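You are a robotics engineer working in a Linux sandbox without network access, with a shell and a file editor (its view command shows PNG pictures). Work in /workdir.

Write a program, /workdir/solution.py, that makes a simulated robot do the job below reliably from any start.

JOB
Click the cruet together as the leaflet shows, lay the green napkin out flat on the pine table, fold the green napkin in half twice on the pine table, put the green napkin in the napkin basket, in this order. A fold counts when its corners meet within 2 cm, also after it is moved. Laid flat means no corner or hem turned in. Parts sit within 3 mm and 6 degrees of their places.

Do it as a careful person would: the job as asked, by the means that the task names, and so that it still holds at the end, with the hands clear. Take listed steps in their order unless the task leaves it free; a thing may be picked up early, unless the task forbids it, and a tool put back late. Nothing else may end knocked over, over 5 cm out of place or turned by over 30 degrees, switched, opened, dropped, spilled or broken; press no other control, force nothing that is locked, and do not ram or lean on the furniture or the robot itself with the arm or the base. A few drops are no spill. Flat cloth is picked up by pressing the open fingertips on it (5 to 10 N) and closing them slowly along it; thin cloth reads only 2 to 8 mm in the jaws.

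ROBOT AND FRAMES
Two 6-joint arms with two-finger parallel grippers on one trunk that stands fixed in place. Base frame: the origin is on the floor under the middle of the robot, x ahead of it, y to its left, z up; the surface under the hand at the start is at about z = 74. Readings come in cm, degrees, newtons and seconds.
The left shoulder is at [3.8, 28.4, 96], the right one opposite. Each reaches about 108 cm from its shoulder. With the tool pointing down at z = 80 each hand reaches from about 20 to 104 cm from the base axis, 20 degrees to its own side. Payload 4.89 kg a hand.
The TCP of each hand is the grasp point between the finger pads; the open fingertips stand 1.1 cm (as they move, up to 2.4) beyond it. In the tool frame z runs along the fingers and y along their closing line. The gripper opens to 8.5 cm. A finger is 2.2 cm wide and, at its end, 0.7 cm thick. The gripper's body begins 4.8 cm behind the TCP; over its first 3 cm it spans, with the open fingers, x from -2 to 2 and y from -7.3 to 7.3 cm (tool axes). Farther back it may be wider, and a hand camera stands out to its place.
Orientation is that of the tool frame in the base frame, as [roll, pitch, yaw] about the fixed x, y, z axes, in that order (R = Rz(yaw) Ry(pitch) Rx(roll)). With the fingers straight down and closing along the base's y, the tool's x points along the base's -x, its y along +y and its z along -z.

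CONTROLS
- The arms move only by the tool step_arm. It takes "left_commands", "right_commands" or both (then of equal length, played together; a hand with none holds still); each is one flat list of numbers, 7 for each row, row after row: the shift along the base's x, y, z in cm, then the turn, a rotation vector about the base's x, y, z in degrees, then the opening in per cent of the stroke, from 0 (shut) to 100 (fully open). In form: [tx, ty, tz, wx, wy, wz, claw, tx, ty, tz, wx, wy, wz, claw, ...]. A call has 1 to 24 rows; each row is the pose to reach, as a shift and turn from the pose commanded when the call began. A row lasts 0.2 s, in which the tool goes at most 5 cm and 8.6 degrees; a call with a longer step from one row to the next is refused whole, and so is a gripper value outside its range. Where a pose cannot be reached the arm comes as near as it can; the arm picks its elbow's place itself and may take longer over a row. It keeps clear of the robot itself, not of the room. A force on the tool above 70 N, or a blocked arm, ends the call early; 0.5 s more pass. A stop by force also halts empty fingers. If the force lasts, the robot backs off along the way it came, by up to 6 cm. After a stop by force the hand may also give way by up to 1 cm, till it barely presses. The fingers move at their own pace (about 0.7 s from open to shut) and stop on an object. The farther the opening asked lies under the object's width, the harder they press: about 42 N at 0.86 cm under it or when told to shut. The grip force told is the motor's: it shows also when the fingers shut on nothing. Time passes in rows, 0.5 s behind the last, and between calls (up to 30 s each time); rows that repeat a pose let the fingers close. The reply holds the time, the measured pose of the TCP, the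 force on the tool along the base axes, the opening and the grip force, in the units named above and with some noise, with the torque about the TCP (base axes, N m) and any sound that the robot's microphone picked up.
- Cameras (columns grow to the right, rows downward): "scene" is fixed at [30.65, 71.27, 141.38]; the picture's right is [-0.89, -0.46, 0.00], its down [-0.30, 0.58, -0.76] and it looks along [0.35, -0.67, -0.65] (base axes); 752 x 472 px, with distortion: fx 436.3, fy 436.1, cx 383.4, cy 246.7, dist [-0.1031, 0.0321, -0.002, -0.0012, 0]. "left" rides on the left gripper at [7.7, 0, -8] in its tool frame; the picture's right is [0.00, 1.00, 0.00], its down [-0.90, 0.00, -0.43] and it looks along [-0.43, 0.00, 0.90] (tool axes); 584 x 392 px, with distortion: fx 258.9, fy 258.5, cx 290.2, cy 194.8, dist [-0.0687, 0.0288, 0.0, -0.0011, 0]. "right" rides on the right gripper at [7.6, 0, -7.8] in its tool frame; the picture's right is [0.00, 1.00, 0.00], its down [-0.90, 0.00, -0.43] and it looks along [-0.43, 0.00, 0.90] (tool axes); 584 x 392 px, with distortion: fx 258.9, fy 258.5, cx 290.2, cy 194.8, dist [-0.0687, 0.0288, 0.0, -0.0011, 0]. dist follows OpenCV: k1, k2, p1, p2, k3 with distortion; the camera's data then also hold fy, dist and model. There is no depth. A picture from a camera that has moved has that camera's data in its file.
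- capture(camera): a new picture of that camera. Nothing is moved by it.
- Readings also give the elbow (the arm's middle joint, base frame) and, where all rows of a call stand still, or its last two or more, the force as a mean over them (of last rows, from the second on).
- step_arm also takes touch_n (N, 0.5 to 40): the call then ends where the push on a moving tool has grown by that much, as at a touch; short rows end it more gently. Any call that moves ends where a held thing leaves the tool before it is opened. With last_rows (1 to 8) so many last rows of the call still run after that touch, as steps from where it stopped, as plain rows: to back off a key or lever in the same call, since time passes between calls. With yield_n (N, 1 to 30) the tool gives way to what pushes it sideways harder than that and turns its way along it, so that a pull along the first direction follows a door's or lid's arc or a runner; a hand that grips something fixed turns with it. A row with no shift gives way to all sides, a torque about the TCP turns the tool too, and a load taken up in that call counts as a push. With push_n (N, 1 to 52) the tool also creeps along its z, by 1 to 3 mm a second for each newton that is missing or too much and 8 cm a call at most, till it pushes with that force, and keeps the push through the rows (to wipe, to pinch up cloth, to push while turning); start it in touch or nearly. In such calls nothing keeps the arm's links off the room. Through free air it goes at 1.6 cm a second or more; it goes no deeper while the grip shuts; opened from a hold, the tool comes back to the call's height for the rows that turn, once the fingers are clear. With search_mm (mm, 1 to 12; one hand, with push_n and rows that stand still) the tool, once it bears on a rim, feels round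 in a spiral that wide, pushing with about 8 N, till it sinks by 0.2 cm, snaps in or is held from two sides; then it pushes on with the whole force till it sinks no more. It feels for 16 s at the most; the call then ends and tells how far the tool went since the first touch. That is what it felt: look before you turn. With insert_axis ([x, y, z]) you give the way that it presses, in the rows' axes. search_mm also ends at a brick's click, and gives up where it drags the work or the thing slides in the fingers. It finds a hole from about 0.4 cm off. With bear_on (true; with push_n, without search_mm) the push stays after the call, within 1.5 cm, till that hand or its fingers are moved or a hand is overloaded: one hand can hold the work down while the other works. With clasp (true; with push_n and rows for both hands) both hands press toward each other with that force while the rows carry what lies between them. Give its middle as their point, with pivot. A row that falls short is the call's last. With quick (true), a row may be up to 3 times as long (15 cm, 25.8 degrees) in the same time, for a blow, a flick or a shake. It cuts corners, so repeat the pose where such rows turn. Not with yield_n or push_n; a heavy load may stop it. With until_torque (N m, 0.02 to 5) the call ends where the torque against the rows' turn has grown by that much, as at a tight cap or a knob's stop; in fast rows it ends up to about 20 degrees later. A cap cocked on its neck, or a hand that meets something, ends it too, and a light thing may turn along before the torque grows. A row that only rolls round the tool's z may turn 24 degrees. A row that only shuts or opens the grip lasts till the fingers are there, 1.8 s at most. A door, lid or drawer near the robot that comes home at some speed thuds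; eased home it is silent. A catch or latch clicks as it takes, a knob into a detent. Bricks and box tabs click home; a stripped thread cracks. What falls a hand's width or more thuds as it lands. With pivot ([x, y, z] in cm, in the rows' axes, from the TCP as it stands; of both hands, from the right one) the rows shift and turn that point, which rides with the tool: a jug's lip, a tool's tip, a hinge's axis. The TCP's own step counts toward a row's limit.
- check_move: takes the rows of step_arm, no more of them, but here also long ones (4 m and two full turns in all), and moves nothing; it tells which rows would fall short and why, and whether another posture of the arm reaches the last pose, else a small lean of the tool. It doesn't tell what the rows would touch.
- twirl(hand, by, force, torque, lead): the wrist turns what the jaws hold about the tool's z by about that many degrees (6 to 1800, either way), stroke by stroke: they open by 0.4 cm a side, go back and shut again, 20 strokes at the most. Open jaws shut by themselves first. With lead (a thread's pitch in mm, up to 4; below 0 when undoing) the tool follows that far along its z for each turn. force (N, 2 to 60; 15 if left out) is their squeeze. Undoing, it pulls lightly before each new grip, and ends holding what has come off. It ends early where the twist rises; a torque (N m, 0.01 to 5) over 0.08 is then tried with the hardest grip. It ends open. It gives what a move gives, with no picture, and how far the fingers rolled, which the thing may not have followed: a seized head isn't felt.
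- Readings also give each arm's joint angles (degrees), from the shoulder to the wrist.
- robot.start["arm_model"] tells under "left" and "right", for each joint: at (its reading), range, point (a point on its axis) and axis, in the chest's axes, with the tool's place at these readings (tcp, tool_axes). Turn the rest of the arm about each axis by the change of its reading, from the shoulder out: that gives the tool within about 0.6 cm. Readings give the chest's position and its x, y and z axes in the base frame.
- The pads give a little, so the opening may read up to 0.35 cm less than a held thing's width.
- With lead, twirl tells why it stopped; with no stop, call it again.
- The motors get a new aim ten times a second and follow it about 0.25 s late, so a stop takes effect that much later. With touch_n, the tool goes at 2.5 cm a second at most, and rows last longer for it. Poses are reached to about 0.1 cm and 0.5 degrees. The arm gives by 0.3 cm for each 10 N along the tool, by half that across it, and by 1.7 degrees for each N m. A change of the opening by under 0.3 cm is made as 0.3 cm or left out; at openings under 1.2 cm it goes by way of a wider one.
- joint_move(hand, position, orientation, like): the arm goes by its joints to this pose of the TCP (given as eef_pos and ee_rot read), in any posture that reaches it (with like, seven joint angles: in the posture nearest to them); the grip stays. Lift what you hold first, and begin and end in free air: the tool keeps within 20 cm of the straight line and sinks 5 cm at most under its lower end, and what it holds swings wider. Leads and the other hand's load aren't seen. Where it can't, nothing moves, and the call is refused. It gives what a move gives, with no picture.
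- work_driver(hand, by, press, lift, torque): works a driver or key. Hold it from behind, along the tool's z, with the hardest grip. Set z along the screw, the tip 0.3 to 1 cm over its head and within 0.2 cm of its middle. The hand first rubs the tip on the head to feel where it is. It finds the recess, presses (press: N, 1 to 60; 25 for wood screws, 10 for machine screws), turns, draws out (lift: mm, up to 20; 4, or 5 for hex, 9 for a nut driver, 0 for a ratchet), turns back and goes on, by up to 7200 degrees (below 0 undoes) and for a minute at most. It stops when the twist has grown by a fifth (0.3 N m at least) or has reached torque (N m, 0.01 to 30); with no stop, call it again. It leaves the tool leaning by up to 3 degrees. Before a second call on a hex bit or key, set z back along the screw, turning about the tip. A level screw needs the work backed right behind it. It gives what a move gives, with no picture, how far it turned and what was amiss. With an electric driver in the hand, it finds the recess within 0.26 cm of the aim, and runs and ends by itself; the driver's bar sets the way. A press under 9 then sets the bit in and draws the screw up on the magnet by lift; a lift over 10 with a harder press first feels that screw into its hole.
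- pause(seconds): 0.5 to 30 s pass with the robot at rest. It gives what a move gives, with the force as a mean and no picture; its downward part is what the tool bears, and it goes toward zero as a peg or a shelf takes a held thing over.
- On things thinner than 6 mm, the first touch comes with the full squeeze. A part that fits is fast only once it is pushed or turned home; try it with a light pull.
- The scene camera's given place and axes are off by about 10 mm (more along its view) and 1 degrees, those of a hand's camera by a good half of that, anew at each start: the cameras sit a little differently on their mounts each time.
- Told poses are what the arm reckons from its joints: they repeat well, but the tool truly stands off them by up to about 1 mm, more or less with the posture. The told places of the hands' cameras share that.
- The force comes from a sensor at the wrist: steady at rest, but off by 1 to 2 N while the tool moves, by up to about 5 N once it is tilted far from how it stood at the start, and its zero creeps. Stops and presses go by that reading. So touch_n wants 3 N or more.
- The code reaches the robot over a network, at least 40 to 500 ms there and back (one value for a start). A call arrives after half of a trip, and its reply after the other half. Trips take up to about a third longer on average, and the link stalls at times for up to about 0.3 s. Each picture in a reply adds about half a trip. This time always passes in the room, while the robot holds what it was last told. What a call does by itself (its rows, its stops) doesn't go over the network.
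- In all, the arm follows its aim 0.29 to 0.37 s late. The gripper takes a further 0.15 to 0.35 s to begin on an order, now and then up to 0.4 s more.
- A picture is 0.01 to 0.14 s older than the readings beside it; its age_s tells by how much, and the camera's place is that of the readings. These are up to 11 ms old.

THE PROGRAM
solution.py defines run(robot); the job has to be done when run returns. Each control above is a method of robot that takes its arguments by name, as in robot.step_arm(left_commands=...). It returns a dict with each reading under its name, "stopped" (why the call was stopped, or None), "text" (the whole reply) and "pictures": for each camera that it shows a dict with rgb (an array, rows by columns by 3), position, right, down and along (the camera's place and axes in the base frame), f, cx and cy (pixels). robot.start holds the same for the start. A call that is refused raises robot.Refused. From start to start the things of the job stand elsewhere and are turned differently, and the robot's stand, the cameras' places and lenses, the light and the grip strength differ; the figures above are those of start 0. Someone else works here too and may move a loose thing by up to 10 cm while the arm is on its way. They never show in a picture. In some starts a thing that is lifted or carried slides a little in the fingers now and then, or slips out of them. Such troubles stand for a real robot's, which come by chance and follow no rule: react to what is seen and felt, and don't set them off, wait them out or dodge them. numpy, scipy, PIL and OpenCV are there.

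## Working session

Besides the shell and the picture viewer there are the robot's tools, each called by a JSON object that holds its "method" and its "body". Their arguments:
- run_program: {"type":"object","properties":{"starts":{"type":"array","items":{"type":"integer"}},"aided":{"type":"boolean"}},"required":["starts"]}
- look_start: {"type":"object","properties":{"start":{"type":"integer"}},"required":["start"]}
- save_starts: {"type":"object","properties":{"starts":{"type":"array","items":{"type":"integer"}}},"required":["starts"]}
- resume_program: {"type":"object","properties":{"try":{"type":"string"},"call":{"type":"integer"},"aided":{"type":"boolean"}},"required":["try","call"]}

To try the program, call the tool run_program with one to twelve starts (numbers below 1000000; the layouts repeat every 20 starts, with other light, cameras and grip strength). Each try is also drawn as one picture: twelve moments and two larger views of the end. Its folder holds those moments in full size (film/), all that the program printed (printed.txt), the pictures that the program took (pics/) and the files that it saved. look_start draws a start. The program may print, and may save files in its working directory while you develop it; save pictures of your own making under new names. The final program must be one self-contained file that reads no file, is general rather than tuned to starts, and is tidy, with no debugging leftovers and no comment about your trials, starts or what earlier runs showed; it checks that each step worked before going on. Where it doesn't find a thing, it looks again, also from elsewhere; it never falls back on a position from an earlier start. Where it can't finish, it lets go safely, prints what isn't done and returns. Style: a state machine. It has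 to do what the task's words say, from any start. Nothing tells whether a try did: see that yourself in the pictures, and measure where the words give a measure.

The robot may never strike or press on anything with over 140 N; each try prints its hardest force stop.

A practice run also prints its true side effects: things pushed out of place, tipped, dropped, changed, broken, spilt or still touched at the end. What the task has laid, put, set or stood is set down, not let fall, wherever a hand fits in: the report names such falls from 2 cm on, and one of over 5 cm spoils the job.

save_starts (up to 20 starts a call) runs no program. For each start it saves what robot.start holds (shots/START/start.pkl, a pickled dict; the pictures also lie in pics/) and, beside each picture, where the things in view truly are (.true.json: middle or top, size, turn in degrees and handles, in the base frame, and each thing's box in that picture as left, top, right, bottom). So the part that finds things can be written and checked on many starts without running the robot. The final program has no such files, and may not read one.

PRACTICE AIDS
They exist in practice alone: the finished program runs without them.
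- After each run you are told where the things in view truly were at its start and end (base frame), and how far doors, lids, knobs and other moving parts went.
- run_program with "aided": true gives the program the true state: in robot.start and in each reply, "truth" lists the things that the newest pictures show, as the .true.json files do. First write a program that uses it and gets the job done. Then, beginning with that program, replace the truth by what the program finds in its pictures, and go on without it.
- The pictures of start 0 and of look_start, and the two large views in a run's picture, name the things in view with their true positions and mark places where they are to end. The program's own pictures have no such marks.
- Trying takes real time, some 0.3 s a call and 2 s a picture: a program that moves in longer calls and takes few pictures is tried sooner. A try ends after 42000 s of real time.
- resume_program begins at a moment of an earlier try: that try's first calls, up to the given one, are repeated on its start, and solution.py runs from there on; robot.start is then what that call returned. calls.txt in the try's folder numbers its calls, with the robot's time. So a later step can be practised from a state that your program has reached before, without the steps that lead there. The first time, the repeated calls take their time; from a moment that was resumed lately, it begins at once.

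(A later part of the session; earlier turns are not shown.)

```bash
cd /workdir && wc -l src/*.py tools/*.py && cat src/00_head.py src/10_rig.py
```

```text
   59 src/00_head.py
  203 src/10_rig.py
  161 src/20_view.py
  196 src/30_scene.py
  231 src/40_cruet.py
   21 src/50_cloth_vision.py
   73 src/60_cloth.py
  127 src/90_main.py
  121 src/dev_base.py
   35 src/x0.py
   28 src/x1.py
   33 src/x2.py
   60 src/x3.py
   23 src/x4.py
   25 src/x5.py
   25 src/x6.py
   59 src/x7.py
   20 src/x8.py
   44 src/x9.py
   16 src/xb.py
   11 tools/build.py
   19 tools/cam.py
   26 tools/dev.py
   13 tools/mont.py
   10 tools/prep.py
   14 tools/t3.py
   33 tools/t4.py
    7 tools/t5.py
    8 tools/t6.py
   22 tools/t7.py
   19 tools/t8.py
   24 tools/t9.py
   40 tools/t_cal.py
   32 tools/t_cal2.py
 1838 total
"""Click the cruet together, lay the napkin flat, fold it twice and put it in the basket.

Lengths are in cm, angles in degrees and forces in N, all in the robot's base frame.
"""
from collections import Counter, namedtuple
from itertools import combinations, permutations, product

import cv2
import numpy as np
from scipy import ndimage
from scipy.optimize import least_squares
from scipy.spatial import cKDTree
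from scipy.spatial.transform import Rotation

LOG = open('log.txt', 'w')  # DEV
def log(*a): print(*[np.round(x, 2).tolist() if isinstance(x, (np.ndarray, float)) else x for x in a], file=LOG, flush=True)  # DEV
TRUTH = {}  # DEV

TABLE = 74.0
HANDS = ('left', 'right')
SIDE = {'left': 1, 'right': -1}
WIDE = 8.5
UP = np.array([0.0, 0.0, 1.0])


class Trouble(Exception):
    """A step cannot be finished."""


def unit(v):
    v = np.asarray(v, float)
    return v / max(np.linalg.norm(v), 1e-9)


def norm(v):
    return float(np.linalg.norm(v))


def heading(degrees):
    return np.array([np.cos(np.radians(degrees)), np.sin(np.radians(degrees))])


def bearing(v):
    return float(np.degrees(np.arctan2(v[1], v[0])))


def across(v):
    """The plane vector v, turned a quarter to the left."""
    return np.array([-v[1], v[0]])


def at(xy, z):
    return np.array([xy[0], xy[1], z], float)


def wrap(degrees, period=360):
    return (degrees + period / 2) % period - period / 2


# ---------------------------------------------------------------- arms

Pose = namedtuple('Pose', 'pos rot opening', defaults=(None, None, None))


def down(yaw=0.0, pitch=0.0, lean=(0.0, 0.0)):
    """Fingers down. At yaw 0 they close along y with the camera toward the robot. A positive
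    pitch swings them toward the camera's side; lean swings them toward the base's x and y."""
    turn = Rotation.from_rotvec([lean[1], -lean[0], 0], degrees=True)
    return (turn * Rotation.from_euler('yz', [pitch, yaw], degrees=True)).as_matrix() @ np.diag([-1.0, 1, -1])


def yaw_of(rot):
    return wrap(bearing(rot[:2, 1]) - 90)


def yaw_closing(direction, near=0.0):
    """The yaw nearest to `near` at which the fingers close along the direction."""
    return near + wrap(bearing(direction) - 90 - near, 180)


def tip(opening):
    """How far the fingertips stand beyond the TCP; they swing on an arc as they close."""
    return float(np.sqrt(5.715 ** 2 - (opening / 2 - 0.6) ** 2) - 3.3)


def reach_margin(hand, pos, rot):
    """How much the arm has to spare before it is stretched out."""
    wrist = pos - 24.2 * rot[:, 2] - [6.0, 42.0 * SIDE[hand], 96.0]
    radial = np.sqrt(max(wrist[0] ** 2 + wrist[1] ** 2 - 12.7 ** 2, 1.0))
    outward = heading(bearing(wrist) + SIDE[hand] * np.degrees(np.arctan2(12.7, radial)))
    link = unit([-rot[2, 2], rot[:2, 2] @ outward])
    return 81.6 - norm(np.array([radial, wrist[2]]) - 10.0 * link)


def within_reach(hand, pose):
    """The pose, drawn toward the shoulder as far as the arm needs."""
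    pos = np.array(pose.pos, float)
    while reach_margin(hand, pos, pose.rot) < 2:
        pos += unit([6.0, 42.0 * SIDE[hand], 96.0] - pos) * [1, 1, 0]
    return pose._replace(pos=pos)


def clearance(pos, yaw, opening, posts):
    """The least gap between a hand that points down and upright posts, given as (place, radius, top)."""
    half = opening / 2
    blocks = ((-1.1, 1.1, half + 0.8, -tip(opening)), (-1.4, 1.4, half + 2.2, 0.3),
              (-2.0, 2.0, max(half + 3.2, 6.3), 3.8), (-4.5, 4.5, 4.5, 6.5), (2.0, 10.5, 3.5, 5.0))
    if not posts:
        return np.inf
    places, radius, top = (np.array(column, float) for column in zip(*posts))
    x, y = ((places - pos[:2]) @ down(yaw)[:2, :2]).T
    return min(np.maximum(np.hypot(np.clip(x, back, front) - x, np.maximum(np.abs(y) - side, 0)) - radius,
                          pos[2] + low - top).min() for back, front, side, low in blocks)


class Rig:
    """Both arms, moved along absolute poses."""

    ROW = 0.2
    TRAVEL = TABLE + 18
    GIVE = 0.02

    def __init__(self, robot):
        self.robot = robot
        self.reply = robot.start
        if 'left_eef_pos' not in self.reply: self.reply = robot.pause(seconds=0.5)  # DEV
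        self.aim = {h: Pose(*self.measured(h), 0.0 if self.grip(h) > 5 else self.width(h)) for h in HANDS}
        self.unsure = set()
        self.heard = ''
        self.mount = {h: np.zeros(6) for h in HANDS}
        self.wood = {h: np.zeros(3) for h in HANDS}
        self.note(robot.start)  # DEV

    def note(self, o):  # DEV
        t = o.get('truth') or []  # DEV
        TRUTH.update({x['name']: x for x in (t['things'] if isinstance(t, dict) else t)})  # DEV

    def measured(self, hand):
        rot = Rotation.from_euler('xyz', self.reply[hand + '_ee_rot'], degrees=True).as_matrix()
        return np.array(self.reply[hand + '_eef_pos']), rot

    def pos(self, hand):
        return self.measured(hand)[0]

    def force(self, hand):
        return np.array(self.reply[hand + '_ft_force'])

    def width(self, hand):
        return self.reply[hand + '_gripper_width']

    def grip(self, hand):
        return self.reply[hand + '_grasp_force']

    def move(self, paths, speed=20.0, hold=0, jaw_speed=None, **options):
        """Lead the hands together through their lists of poses; a field left out stays as it is.
        Returns None, or why the move ended early."""
        rows = self._rows(paths, speed, jaw_speed)
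        rows = rows or [{h: self.aim[h] for h in paths}]
        rows += [rows[-1]] * hold
        self.heard = ''
        for first in range(0, len(rows), 24):
            reason = self._play(rows[first:first + 24], options)
            if reason:
                return reason
        return None

    def go(self, hand, pos=None, rot=None, opening=None, **options):
        return self.move({hand: [Pose(pos, rot, opening)]}, **options)

    def shift(self, hands, step, opening=None, **options):
        hands = [hands] if isinstance(hands, str) else hands
        return self.move({h: [Pose(self.aim[h].pos + step, None, opening)] for h in hands}, **options)

    def go_exactly(self, hand, pos, rot=None, opening=None, speed=15.0):
        """Move through free air and take out what error is left."""
        reason = self.go(hand, pos, rot, opening, speed=speed, hold=2)
        if not reason and norm(self.pos(hand) - pos) > 0.025:
            self.aim[hand] = self.aim[hand]._replace(pos=self.pos(hand))
            reason = self.go(hand, pos, hold=1)
        return reason

    def travel(self, goals, above=TRAVEL, **options):
        """Bring hands to their poses by way of a safe height, turning the wrist through its middle."""
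        paths = {}
        for hand, goal in goals.items():
            now = self.aim[hand]
            rot = now.rot if goal.rot is None else goal.rot
            far = norm((goal.pos - now.pos)[:2]) > 2 or Rotation.from_matrix(rot @ now.rot.T).magnitude() > 0.1
            first, last = (at(pos, max(pos[2], above * far)) for pos in (now.pos, goal.pos))
            half = Rotation.from_matrix([now.rot, rot]).mean().as_matrix()
            if abs(yaw_of(rot) - yaw_of(now.rot)) > 150:
                half = down((yaw_of(rot) + yaw_of(now.rot)) / 2)
            paths[hand] = [Pose(first), within_reach(hand, Pose((first + last) / 2, half, goal.opening)),
                           Pose(last, rot), Pose(goal.pos)]
        return self.move(paths, speed=24.0, **{'hold': 1, **options})

    def park(self, *hands):
        self.travel({h: Pose(np.array([48.0, 52.0 * SIDE[h], 106.0]), down(), WIDE) for h in hands})

    def view(self, hand, target, distance, yaw=0.0, pitch=25.5):
        """A picture of the target with the hand open and empty."""
        pose = within_reach(hand, camera_pose(target, distance, yaw, pitch))
        self.travel({hand: pose._replace(opening=WIDE)})
        return self.look(hand)

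    def look(self, camera):
        reply = self.robot.capture(camera=camera)
        self.note(reply)  # DEV
        log('   pic', self.robot._n, camera)  # DEV
        return View(reply['pictures'][camera], self.mount[camera], self.wood[camera], self.width(camera),
                    holding=self.grip(camera) > 3)

    def _rows(self, paths, speed, jaw_speed):
        rows, last = [], {h: self.aim[h] for h in paths}
        for poses in zip(*paths.values()):
            goal = {h: Pose(*(old if new is None else new for old, new in zip(last[h], pose)))
                    for h, pose in zip(paths, poses)}
            step = {h: np.asarray(goal[h].pos, float) - last[h].pos for h in paths}
            turn = {h: Rotation.from_matrix(goal[h].rot @ last[h].rot.T).as_rotvec(degrees=True) for h in paths}
            jaws = {h: goal[h].opening - last[h].opening for h in paths}
            count = max(max(norm(step[h]) / (speed * self.ROW), norm(turn[h]) / 8.0,
                            abs(jaws[h]) / (jaw_speed * self.ROW) if jaw_speed else 0.0) for h in paths)
            count = int(np.ceil(max(count, max(abs(change) for change in jaws.values()) > 0) - 1e-6))
            for share in np.arange(1, count + 1) / count:
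                rows.append({h: Pose(last[h].pos + share * step[h],
                                     Rotation.from_rotvec(share * turn[h], degrees=True).as_matrix() @ last[h].rot,
                                     last[h].opening + jaws[h] * (share if jaw_speed else 1.0)) for h in paths})
            last = goal
        return rows

    def _play(self, rows, options):
        commands = {}
        for hand in rows[0]:
            flat, base = [], self.aim[hand]
            for pos, rot, opening in (row[hand] for row in rows):
                turn = Rotation.from_matrix(rot @ base.rot.T).as_rotvec(degrees=True)
                flat += [*(pos - base.pos), *turn, np.clip(100 * opening / WIDE, 0, 100)]
            commands[hand + '_commands'] = [float(x) for x in flat]
        self.reply = self.robot.step_arm(**commands, **options)
        reason = self.reply['stopped']
        self.heard += ' '.join(line for line in self.reply['text'].split('\n') if line.startswith('heard'))
        for hand, goal in rows[-1].items():
            pos, rot = self.measured(hand)
            force = self.force(hand)
            loaded = norm(force) > 3
            yielded = pos - self.GIVE * force * loaded
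            turned = np.degrees(Rotation.from_matrix(rot @ goal.rot.T).magnitude()) > 3
            short = norm(yielded - goal.pos) > 1.2 or turned
            if self.reply['stopped'] or short or 'push_n' in options:
                goal = Pose(yielded, rot if turned else goal.rot, goal.opening)
                self.unsure.add(hand)
                if short and not reason and 'push_n' not in options:
                    reason = 'fell short'
            elif hand in self.unsure and not loaded:
                goal = goal._replace(pos=pos)
                self.unsure.discard(hand)
            self.aim[hand] = goal
        o = self.reply; extra = [l[:160] for l in o['text'].split('\n') if not l.startswith(('left', 'right', 'chest', 'time', 'stopped', 'stops so'))]  # DEV
        log(f"#{self.robot._n} t={o['time']}", *[f"{h[0]} {o[h+'_eef_pos']} F{o[h+'_ft_force']} w{o[h+'_gripper_width']} g{o[h+'_grasp_force']}" for h in rows[0]], ' '.join(options), (reason or '')[:75], extra or '')  # DEV
        return reason
```

```bash
cd /workdir && cat src/50_cloth_vision.py src/60_cloth.py src/90_main.py src/xb.py src/x9.py
```

```text
# ---------------------------------------------------------------- seeing the napkin

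def greenness(tone):
    return tone[..., 1] - 0.15 - np.maximum(tone[..., 0], tone[..., 2] - 0.48)


def disc(radius):
    return cv2.getStructuringElement(cv2.MORPH_ELLIPSE, (2 * int(round(radius)) + 1,) * 2)


def largest(mask):
    labels, count = ndimage.label(mask)
    return labels == 1 + np.argmax(np.bincount(labels.ravel())[1:]) if count else mask > 0


def green_patch(views, sheet):
    """The cells that the napkin roughly covers."""
    green = blur(greenness(mean_tone(views, sheet.points(TABLE + 0.5))), 0.8) > 0.08
    return largest(cv2.morphologyEx(green.astype(np.uint8), cv2.MORPH_CLOSE, disc(1.5 / sheet.step)))


# ---------------------------------------------------------------- handling the napkin

SIZE = 30.0
Pinch = namedtuple('Pinch', 'point yaw')


def tips_at(point, rot, opening=None, width=0.0):
    """The pose that brings the fingertips to a point."""
    return Pose(np.asarray(point, float) - tip(width) * rot[:, 2], rot, opening)


class Napkin:
    """Finds the napkin and handles it with both hands."""

    SPAN = 3.4

    def __init__(self, rig, edge, basket, middle):
        self.rig, self.edge, self.basket, self.middle = rig, edge, basket, middle

    def holds(self, hand):
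        return 0.04 < self.rig.width(hand) < 0.9 and self.rig.grip(hand) > 10

    def tips(self, hand):
        pos, rot, _ = self.rig.aim[hand]
        return pos + tip(0) * rot[:, 2]

    def pinch(self, pinches, span=SPAN, force=7, rows=4):
        """Press the open fingertips on the cloth and close them along it. Returns the hands that hold it."""
        rig = self.rig
        rig.travel({h: tips_at(at(p.point, TABLE + 6), down(p.yaw), span, span) for h, p in pinches.items()},
                   above=TABLE + 12)
        rig.move({h: [tips_at(at(p.point, TABLE + 0.6), down(p.yaw), span, span)] for h, p in pinches.items()}, speed=10)
        rig.move({h: [Pose()] for h in pinches}, hold=2, push_n=force)
        rig.move({h: [Pose(opening=0.55)] for h in pinches}, jaw_speed=(span - 0.55) / rows / Rig.ROW, push_n=force)
        rig.move({h: [Pose(opening=0.0)] for h in pinches}, hold=1)
        rig.move({h: [tips_at(at(p.point, TABLE + 1), down(p.yaw))] for h, p in pinches.items()}, speed=5, hold=1)
        return [h for h in pinches if self.holds(h)]

    def unpinch(self, hands, span=SPAN, force=4):
        """Set the fingertips down and open them along the cloth, which draws the pinched ridge flat."""
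        rig = self.rig
        rig.move({h: [tips_at(at(self.tips(h), TABLE + 0.4), down(yaw_of(rig.aim[h].rot)))] for h in hands}, speed=6)
        if force:
            rig.move({h: [Pose()] for h in hands}, hold=1, push_n=force)
            rig.move({h: [Pose(opening=span)] for h in hands}, jaw_speed=4, hold=1, push_n=force)
        else:
            rig.move({h: [Pose(opening=span)] for h in hands}, hold=1)
        rig.move({h: [Pose(at(rig.aim[h].pos, TABLE + 10))] for h in hands}, speed=12)

    def lead(self, yaws, half, stations, **options):
        """Move the held hem, parallel to the table's edge, through stations (x from the edge, height, lean)."""
        return self.rig.move({h: [tips_at([self.edge + x, self.middle + SIDE[h] * half, TABLE + z],
                                          down(yaws[h], lean=(lean, 0))) for x, z, lean in stations]
                              for h in HANDS}, **options)

    def hang(self, yaws, length, x, height):
        """Lift the held hem, turn it parallel to the table's edge and draw it taut. Returns half its length."""
        rig = self.rig
        start = {h: (self.tips(h)[:2], yaw_of(rig.aim[h].rot)) for h in HANDS}
        centre, line = (start['left'][0] + start['right'][0]) / 2, start['left'][0] - start['right'][0]
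        half, angle = norm(line) / 2 - 0.5, bearing(line)
        paths = {h: [] for h in HANDS}
        for rise, share in ((0.1, 0), (0.6, 0), (0.9, 0.25), (1, 0.5), (1, 0.75), (1, 1)):
            middle = centre + share * ([self.edge + x, self.middle] - centre)
            for h in HANDS:
                point = middle + SIDE[h] * half * heading(angle + share * wrap(90 - angle))
                yaw = start[h][1] + share * (yaws[h] - start[h][1])
                paths[h].append(tips_at(at(point, TABLE + rise * height), down(yaw)))
        rig.move(paths, speed=18, hold=2)
        self.lead(yaws, length / 2, [(x, height, 0)], speed=1.5, touch_n=3)
        return (self.tips('left')[1] - self.tips('right')[1]) / 2 - 0.25


# ---------------------------------------------------------------- the job

class Job:
    """The state machine: each state does one step, checks it and returns the next state."""

    def __init__(self, robot):
        self.rig = Rig(robot)
        self.done = []
        self.tries = Counter()

    def attempt(self, what, limit):
        self.tries[what] += 1
        if self.tries[what] > limit:
            raise Trouble(f'{what} failed {limit} times')

    def survey(self):
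        self.attempt('finding the things', 4)
        rig, turn = self.rig, self.tries['finding the things'] - 1
        ahead, spread = ((60, 26), (68, 20), (54, 36), (72, 34))[turn]
        rig.travel({h: within_reach(h, camera_pose([ahead, spread * SIDE[h] - 12, TABLE], 46, 0, 25.5 - 5 * turn))
                    ._replace(opening=WIDE) for h in HANDS})
        self.views = {}
        for hand in HANDS:
            rig.wood[hand] = np.zeros(3)
            view = rig.look(hand)
            rig.wood[hand] = wood_tone(view)
            view.tone -= np.float32(rig.wood[hand])
            self.views[hand] = [view]
        sheet = Sheet((65, -10), 60, 0.4)
        patch = sheet.xy[green_patch([views[0] for views in self.views.values()], sheet)]
        if len(patch) * sheet.step ** 2 < 40:
            return self.survey
        self.patch = patch
        return self.calibrate

    def calibrate(self):
        rig, target = self.rig, at(self.patch.mean(0), TABLE + 1)
        for hand, other in (HANDS, HANDS[::-1]):
            if rig.mount[hand].any():
                self.views[hand][0].remount(rig.mount[hand])
                continue
            rig.park(other)
            for yaw, pitch, distance, aside in ((0, 25, 30, 16), (60, 25, 28, -10), (60, -5, 28, 0),
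                                                (0, 25, 28, -16), (-60, 25, 28, 10), (-60, -5, 28, 0)):
                self.views[hand].append(rig.view(hand, target + aside * down(yaw)[:, 1], distance, yaw, pitch))
            mount = find_mount(self.views[hand])
            if mount is None:
                return self.survey
            rig.mount[hand] = mount
        return self.find_things

    def find_things(self):
        views = [views[0] for views in self.views.values()]
        self.edge = find_table_edge(views)
        if self.edge is None:
            return self.survey
        middle = (self.edge + 25, -10)
        self.basket, tray = (find_box(views, box, self.edge, middle, 55) for box in (BASKET, TRAY))
        stand = find_disc(views, self.edge, middle, 55)
        if self.basket is None or tray is None or stand is None:
            return self.survey
        self.rig.park('left')
        self.cruet = Cruet(self.rig, self.edge, tray, stand)
        self.cruet.see_parts()
        return self.make_room

    def make_room(self):
        """The stand is set up beside the tray, so that the napkin can be spread without touching it."""
        if self.cruet.stand_is_aside():
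            return self.fetch_part
        self.attempt('moving the stand', 6)
        self.cruet.carry_stand(self.patch)
        return self.make_room

    def fetch_part(self):
        cruet = self.cruet
        self.part = part = PARTS[len(cruet.seated)]
        self.attempt(f'seating the {part.name}', 6)
        if part not in cruet.places:
            cruet.see_parts(wide=self.tries[f'seating the {part.name}'] > 2)
        if part in cruet.places and cruet.pick(part):
            return self.seat_part
        cruet.places.pop(part, None)
        return self.fetch_part

    def seat_part(self):
        cruet, part = self.cruet, self.part
        if not cruet.bring(part):
            cruet.let_go(part)
            return self.fetch_part
        self.snapped, place = cruet.seat(part)
        if part.snaps and not self.snapped:
            self.snapped = cruet.press(part, place)
        return self.check_part

    def check_part(self):
        cruet, part = self.cruet, self.part
        if not cruet.sits(part):
            return self.fetch_part
        if part.snaps and not self.snapped:
            self.attempt(f'pressing the {part.name} home', 2)
            self.snapped = cruet.press(part, cruet.sockets[part.socket])
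            return self.check_part
        cruet.seated.append(part)
        if len(cruet.seated) < len(PARTS):
            return self.fetch_part
        self.done.append(STEPS[0])
        return None


STEPS = ('click the cruet together', 'lay the napkin flat', 'fold it once', 'fold it again', 'put it in the basket')


def run(robot):
    job = Job(robot)
    state = job.survey
    try:
        while state:
            log('STATE', state.__name__)  # DEV
            state = state()
    except (Trouble, robot.Refused) as trouble:
        print('Stopped:', trouble)
    job.rig.park(*HANDS)
    left = [step for step in STEPS if step not in job.done]
    print('Not done: ' + '; '.join(left) if left else 'All done.')
LAY={(87.5, -20.5, -4): 0, (87.5, -35.5, 134): 1, (82.5, -30.5, -163): 2, (77.5, -20.5, 118): 3, (72.5, -30.5, 33): 4, (77.5, -20.5, 92): 5, (82.5, -25.5, -32): 6, (72.5, -30.5, 107): 7, (92.5, -35.5, -114): 8, (77.5, -35.5, -48): 9, (72.5, -35.5, 63): 10, (72.5, -30.5, -113): 11, (82.5, -25.5, 72): 12, (82.5, -25.5, 90): 13, (77.5, -20.5, -20): 14, (77.5, -25.5, -65): 15, (92.5, -30.5, 60): 16, (82.5, -20.5, -87): 17, (82.5, -15.5, 7): 18, (92.5, -25.5, 46): 19}
def setup(robot):
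    import pickle
    job=Job(robot); T=TRUTH; st=job.survey(); lay=LAY[(*T['pine table']['top'][:2],round(T['cruet stand']['yaw']))]
    while st.__name__!='fetch_part': st=st()
    pickle.dump((job.rig.mount,job.rig.wood),open('cal.pkl','wb'))
    n=Napkin(job.rig,job.edge,job.basket,job.basket.centre[1]-11-21); job.rig.park('right')
    return job,job.rig,n,lay
def corners(): return np.array(TRUTH['green napkin']['own_corners'])
def report(n,tag):
    t=TRUTH['green napkin']; c=corners()-[n.edge,n.middle,74]
    log('NAP',tag,c.round(1),{k:v for k,v in t.items() if k not in('name','own_corners','centre','size','yaw','tilt','foot_top_z','box')})
def see(n,tag,c=None):
    r=n.rig; c=[n.edge+20,n.middle] if c is None else c
    r.travel({'left':within_reach('left',camera_pose(at(c,74)+[3,0,0],33,0,15))._replace(opening=WIDE),'right':Pose(np.array([n.edge+5,n.middle-38,100]),down(),WIDE)})
    r.look('left'); report(n,tag); return corners()[:,:2]
def grab(n,ps,**k):
    todo=dict(ps)
    for t in range(3):
        ok=n.pinch(todo,span=k.get('span',3.4)+.6*t); log('PINCH',t,{h:n.rig.width(h) for h in todo})
        todo={h:p for h,p in todo.items() if h not in ok}
        if not todo: return True
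        n.unpinch(list(todo))
    n.unpinch([h for h in HANDS if h not in todo] or HANDS); return False
def lay(n,yaws,length,way,force):
    r=n.rig
    half=n.hang(yaws,length,10 if way>0 else 16,33); log('half',half); r.look('scene')
    if not all(n.holds(h) for h in HANDS): log('LOST'); n.lead(yaws,half,[(16,4,0)]); n.unpinch(HANDS); return
    if way>0:
        n.lead(yaws,half,[(-4,33,0),(-4,5,0)],speed=15,hold=2); r.look('scene')
        n.lead(yaws,half,[(3,3,0),(30,2,0),(33.5,1,0)],speed=10)
    else:
        n.lead(yaws,half,[(42,32,25)],hold=3); r.look('scene')
        n.lead(yaws,half,[(41,27,25),(26,10,0),(16,3,0),(5,1,0)],speed=12)
    r.look('scene'); report(n,'held'); n.unpinch(HANDS,force=force)
def run(robot):
    job,r,n,L=setup(robot); var={3:0,5:1,9:2,14:3,15:4,0:5,4:6,8:7}[L]
    c=see(n,'start'); c4=c[3]
    B=c4+([15,-13.3] if var%2==0 else [18.0,-12.6])
    if not grab(n,{'left':Pinch(c4+[2.4,-1.6],-80),'right':Pinch(B,0)}): return
    lay(n,{'left':-90,'right':90},28,-1,4)
    for it in range(3):
        c=see(n,f'lay{it}'); m=c.mean(0)
        best=None
        for i in range(4):
            a,b=c[i],c[(i+1)%4]; out=unit(across(b-a)); out=out if out@((a+b)/2-m)>0 else -out
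            sc=min(norm(b-a),29.5)+1.5*out[0]
            if best is None or sc>best[0]: best=(sc,a,b,out)
        _,a,b,out=best; way=1 if out[0]>-.5 else -1
        if (a-b)@across(out)*way<0: a,b=b,a
        u=unit(a-b); turn=wrap(bearing(out)-(0 if way>0 else 180))
        if var<4 or var==5: yaws={'left':-90,'right':90}; ins=(1.4,2.3)
        else: yaws={'left':0,'right':0}; ins=(2.3,1.4)
        log('HEM',a,b,out,way,turn)
        yp={h:yaws[h]+turn for h in HANDS}
        for h in HANDS:
            if abs(yp[h])>135: yp[h]-=180*np.sign(yp[h]); yaws[h]=yp[h]-turn
        if not grab(n,{'left':Pinch(a-ins[0]*u-ins[1]*out,yp['left']),'right':Pinch(b+ins[0]*u-ins[1]*out,yp['right'])}): return
        lay(n,yaws,28.5,way,4 if var not in (2,3) else 0)
    see(n,'end')
```

```bash
cd /workdir && cat runs/014_start9/log.txt | head -60; echo ------; cat runs/014_start8/log.txt | head -60
```

```text
#2 t=1.9 l [63.55, 14.03, 109.53] F[-0.3, -1.1, -0.4] w8.53 g0.1 r [63.56, -38.0, 109.53] F[0.6, 0.7, 0.1] w8.53 g0.1   
   pic 3 left
   pic 4 right
#5 t=4.5 r [47.96, -52.0, 105.98] F[0.2, 0.3, 0.2] w8.53 g0.0   
#6 t=6.3 l [53.76, 10.08, 94.59] F[0.3, -0.2, 0.1] w8.53 g0.0   
   pic 7 left
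#8 t=9.1 l [60.63, -8.01, 92.58] F[-0.9, 0.4, -0.6] w8.53 g0.0   
   pic 9 left
#10 t=11.2 l [47.4, -11.0, 91.92] F[0.4, 0.9, 0.8] w8.53 g0.1   
   pic 11 left
#12 t=14.6 l [53.74, -21.9, 92.57] F[-0.7, 0.4, -0.3] w8.53 g0.1   
   pic 13 left
#14 t=17.4 l [60.63, -3.85, 92.57] F[0.0, -0.2, 0.0] w8.53 g0.0   
   pic 15 left
#16 t=19.6 l [47.32, -0.85, 91.93] F[0.5, 0.8, 0.2] w8.53 g0.1   
   pic 17 left
mount [-0.25, -0.07, -0.18, 0.17, -0.6, -0.01] 707
#18 t=25.6 l [47.97, 52.0, 105.92] F[-0.2, -0.1, 0.2] w8.53 g0.1   
#19 t=29.5 r [53.72, 10.08, 94.55] F[0.0, 0.5, 0.0] w8.53 g0.0   
   pic 20 right
#21 t=32.3 r [60.73, -8.01, 92.57] F[0.1, 0.8, -0.4] w8.53 g0.1   
   pic 22 right
#23 t=34.5 r [47.38, -10.98, 91.92] F[-0.4, 0.0, -0.3] w8.53 g0.1   
   pic 24 right
#25 t=37.9 r [53.7, -21.94, 92.54] F[0.2, 0.9, -0.4] w8.53 g0.1   
   pic 26 right
#27 t=40.6 r [60.64, -3.87, 92.63] F[0.0, 0.2, 0.2] w8.53 g0.3   
   pic 28 right
#29 t=42.8 r [47.34, -0.85, 91.9] F[0.2, 0.1, 0.1] w8.53 g0.1   
   pic 30 right
mount [-0.36, -0.27, 0.21, -0.58, -0.38, -0.21] 385
box 21.6 [49.0, 16.45] 0.0 0.96
box 13.6 [49.0, -0.9] 0.0 0.55
disc [55.3, -27.6] 0.81
#31 t=51.0 l [68.48, 7.99, 109.77] F[-0.3, -0.4, -0.4] w8.53 g0.0 r [68.41, -32.08, 109.71] F[0.2, 0.9, -0.2] w8.53 g0.1   
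   pic 32 left
   pic 33 right
box 21.6 [48.95, 16.45] 0.0 0.9
box 13.6 [90.95, -41.35] 77.0 0.75
disc [55.35, -27.6] 0.84
#34 t=58.1 l [47.98, 52.04, 106.01] F[0.5, 1.4, 1.0] w8.53 g0.1   
#35 t=60.4 r [82.41, -41.44, 97.76] F[0.2, 0.7, -0.3] w8.53 g0.0   
   pic 36 right
#37 t=63.1 r [85.32, -46.96, 96.39] F[0.0, 0.2, -0.3] w8.53 g0.1   
   pic 38 right
#39 t=66.7 r [85.39, -35.8, 96.38] F[-0.3, 0.1, -0.2] w8.53 g0.1   
   pic 40 right
box 13.6 [93.3, -32.55] 77.0 0.66
disc [55.55, -27.8] 0.72
part salt pot [89.03, -31.99] 0.51
part pepper pot [87.83, -37.39] 0.52
part white top [110.87, -42.79] 0.44
part black top [88.43, -36.79] 0.28
part pick holder [95.27, -20.59] 0.28
part handle [90.35, -23.23] 0.37
#41 t=71.8 r [58.05, -27.61, 90.07] F[0.2, 0.7, 0.1] w8.53 g0.2   
   pic 42 right
#43 t=74.5 r [51.37, -25.34, 89.6] F[-0.3, -0.3, 0.2] w8.53 g0.1   
   pic 44 right
disc [55.35, -27.6] 0.84
------
#2 t=1.8 l [63.54, 13.99, 109.58] F[-1.0, 0.1, -0.3] w8.53 g0.0 r [63.56, -37.99, 109.64] F[-1.4, -0.4, -0.4] w8.53 g0.1   
   pic 3 left
   pic 4 right
#5 t=4.7 r [47.95, -52.02, 106.06] F[0.8, -0.1, -0.2] w8.53 g0.1   
#6 t=6.6 l [68.07, 8.27, 94.57] F[-0.5, 0.2, -0.4] w8.53 g0.1   
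   pic 7 left
#8 t=9.5 l [74.97, -9.79, 92.59] F[-1.0, 0.6, 0.3] w8.53 g0.0   
   pic 9 left
#10 t=11.8 l [61.73, -12.75, 91.93] F[0.3, 0.0, 0.6] w8.53 g0.0   
   pic 11 left
#12 t=15.4 l [59.78, -14.97, 92.55] F[-0.4, 0.6, -0.3] w8.53 g0.1   
   pic 13 left
#14 t=18.3 l [69.24, -1.67, 92.54] F[-0.1, 0.4, -0.9] w8.53 g0.0   
   pic 15 left
#16 t=20.6 l [61.73, -2.62, 91.93] F[-0.2, 0.1, 0.6] w8.53 g0.2   
   pic 17 left
mount [0.14, -0.55, 0.17, -0.57, -0.02, -0.1] 1116
#18 t=25.7 l [47.99, 51.94, 106.01] F[0.0, 0.0, 0.0] w8.53 g0.0   
#19 t=29.6 r [65.67, 6.48, 94.61] F[-1.4, -0.7, -0.1] w8.53 g0.0   
   pic 20 right
#21 t=32.5 r [75.0, -9.71, 92.64] F[-0.3, 1.3, -0.7] w8.53 g0.0   
   pic 22 right
#23 t=34.8 r [61.68, -12.75, 91.97] F[0.6, -0.3, 0.5] w8.53 g0.1   
   pic 24 right
#25 t=38.3 r [68.02, -23.64, 92.64] F[-1.3, -0.1, -0.3] w8.53 g0.0   
   pic 26 right
#27 t=41.2 r [74.95, -5.64, 92.63] F[-1.5, -1.7, 0.6] w8.53 g0.1   
   pic 28 right
#29 t=43.6 r [61.68, -2.64, 92.01] F[0.7, -0.3, -0.4] w8.53 g0.1   
   pic 30 right
mount [0.12, 0.0, -0.27, 0.03, 0.44, 0.06] 958
box 21.6 [66.85, 17.5] 0.0 0.96
box 13.6 [68.0, -48.4] 3.0 0.96
disc [68.3, -31.6] 0.79
#31 t=50.5 l [48.0, 51.98, 105.96] F[0.5, 0.0, 0.0] w8.53 g0.1   
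#32 t=53.8 r [69.45, -48.43, 97.81] F[-0.9, 0.1, -0.4] w8.53 g0.0   
   pic 33 right
#34 t=56.7 r [62.39, -54.01, 96.44] F[0.8, 0.1, -0.1] w8.53 g0.0   
   pic 35 right
#36 t=60.5 r [62.39, -42.87, 96.39] F[0.4, -0.7, -0.2] w8.53 g0.1   
   pic 37 right
box 13.6 [67.1, -48.55] 2.0 0.94
disc [68.3, -31.6] 0.84
part salt pot [66.8, -52.0] 0.79
part pepper pot [66.56, -45.28] 0.81
part white top [59.0, -45.52] 0.76
part black top [59.36, -52.36] 0.84
part pick holder [74.36, -51.76] 0.82
part handle [74.12, -45.04] 0.65
#38 t=65.4 r [70.97, -31.59, 90.04] F[-1.3, -0.4, 0.4] w8.53 g0.1   
   pic 39 right
#40 t=68.3 r [64.36, -29.38, 89.58] F[0.4, 0.2, 0.2] w8.53 g0.0   
   pic 41 right
disc [68.3, -31.6] 0.85
sockets [68.38, -31.56] 95.5 5.8754873 (2, 0, 1) [[-0.32, -0.26, 3.14], [0.02, -1.38, -2.46], [0.19, 1.55, 0.37]]
#42 t=72.7 r [69.8, -30.48, 84.6] F[0.3, -0.3, 0.5] w8.53 g0.1   
   pic 43 right
disc [68.38, -31.56] 0.81
#44 t=74.6 r [69.8, -30.49, 79.6] F[0.3, -0.2, 0.3] w5.4 g0.1   
#45 t=75.9 r [69.87, -30.54, 79.53] F[-0.2, -0.1, 0.3] w5.4 g0.1   
```

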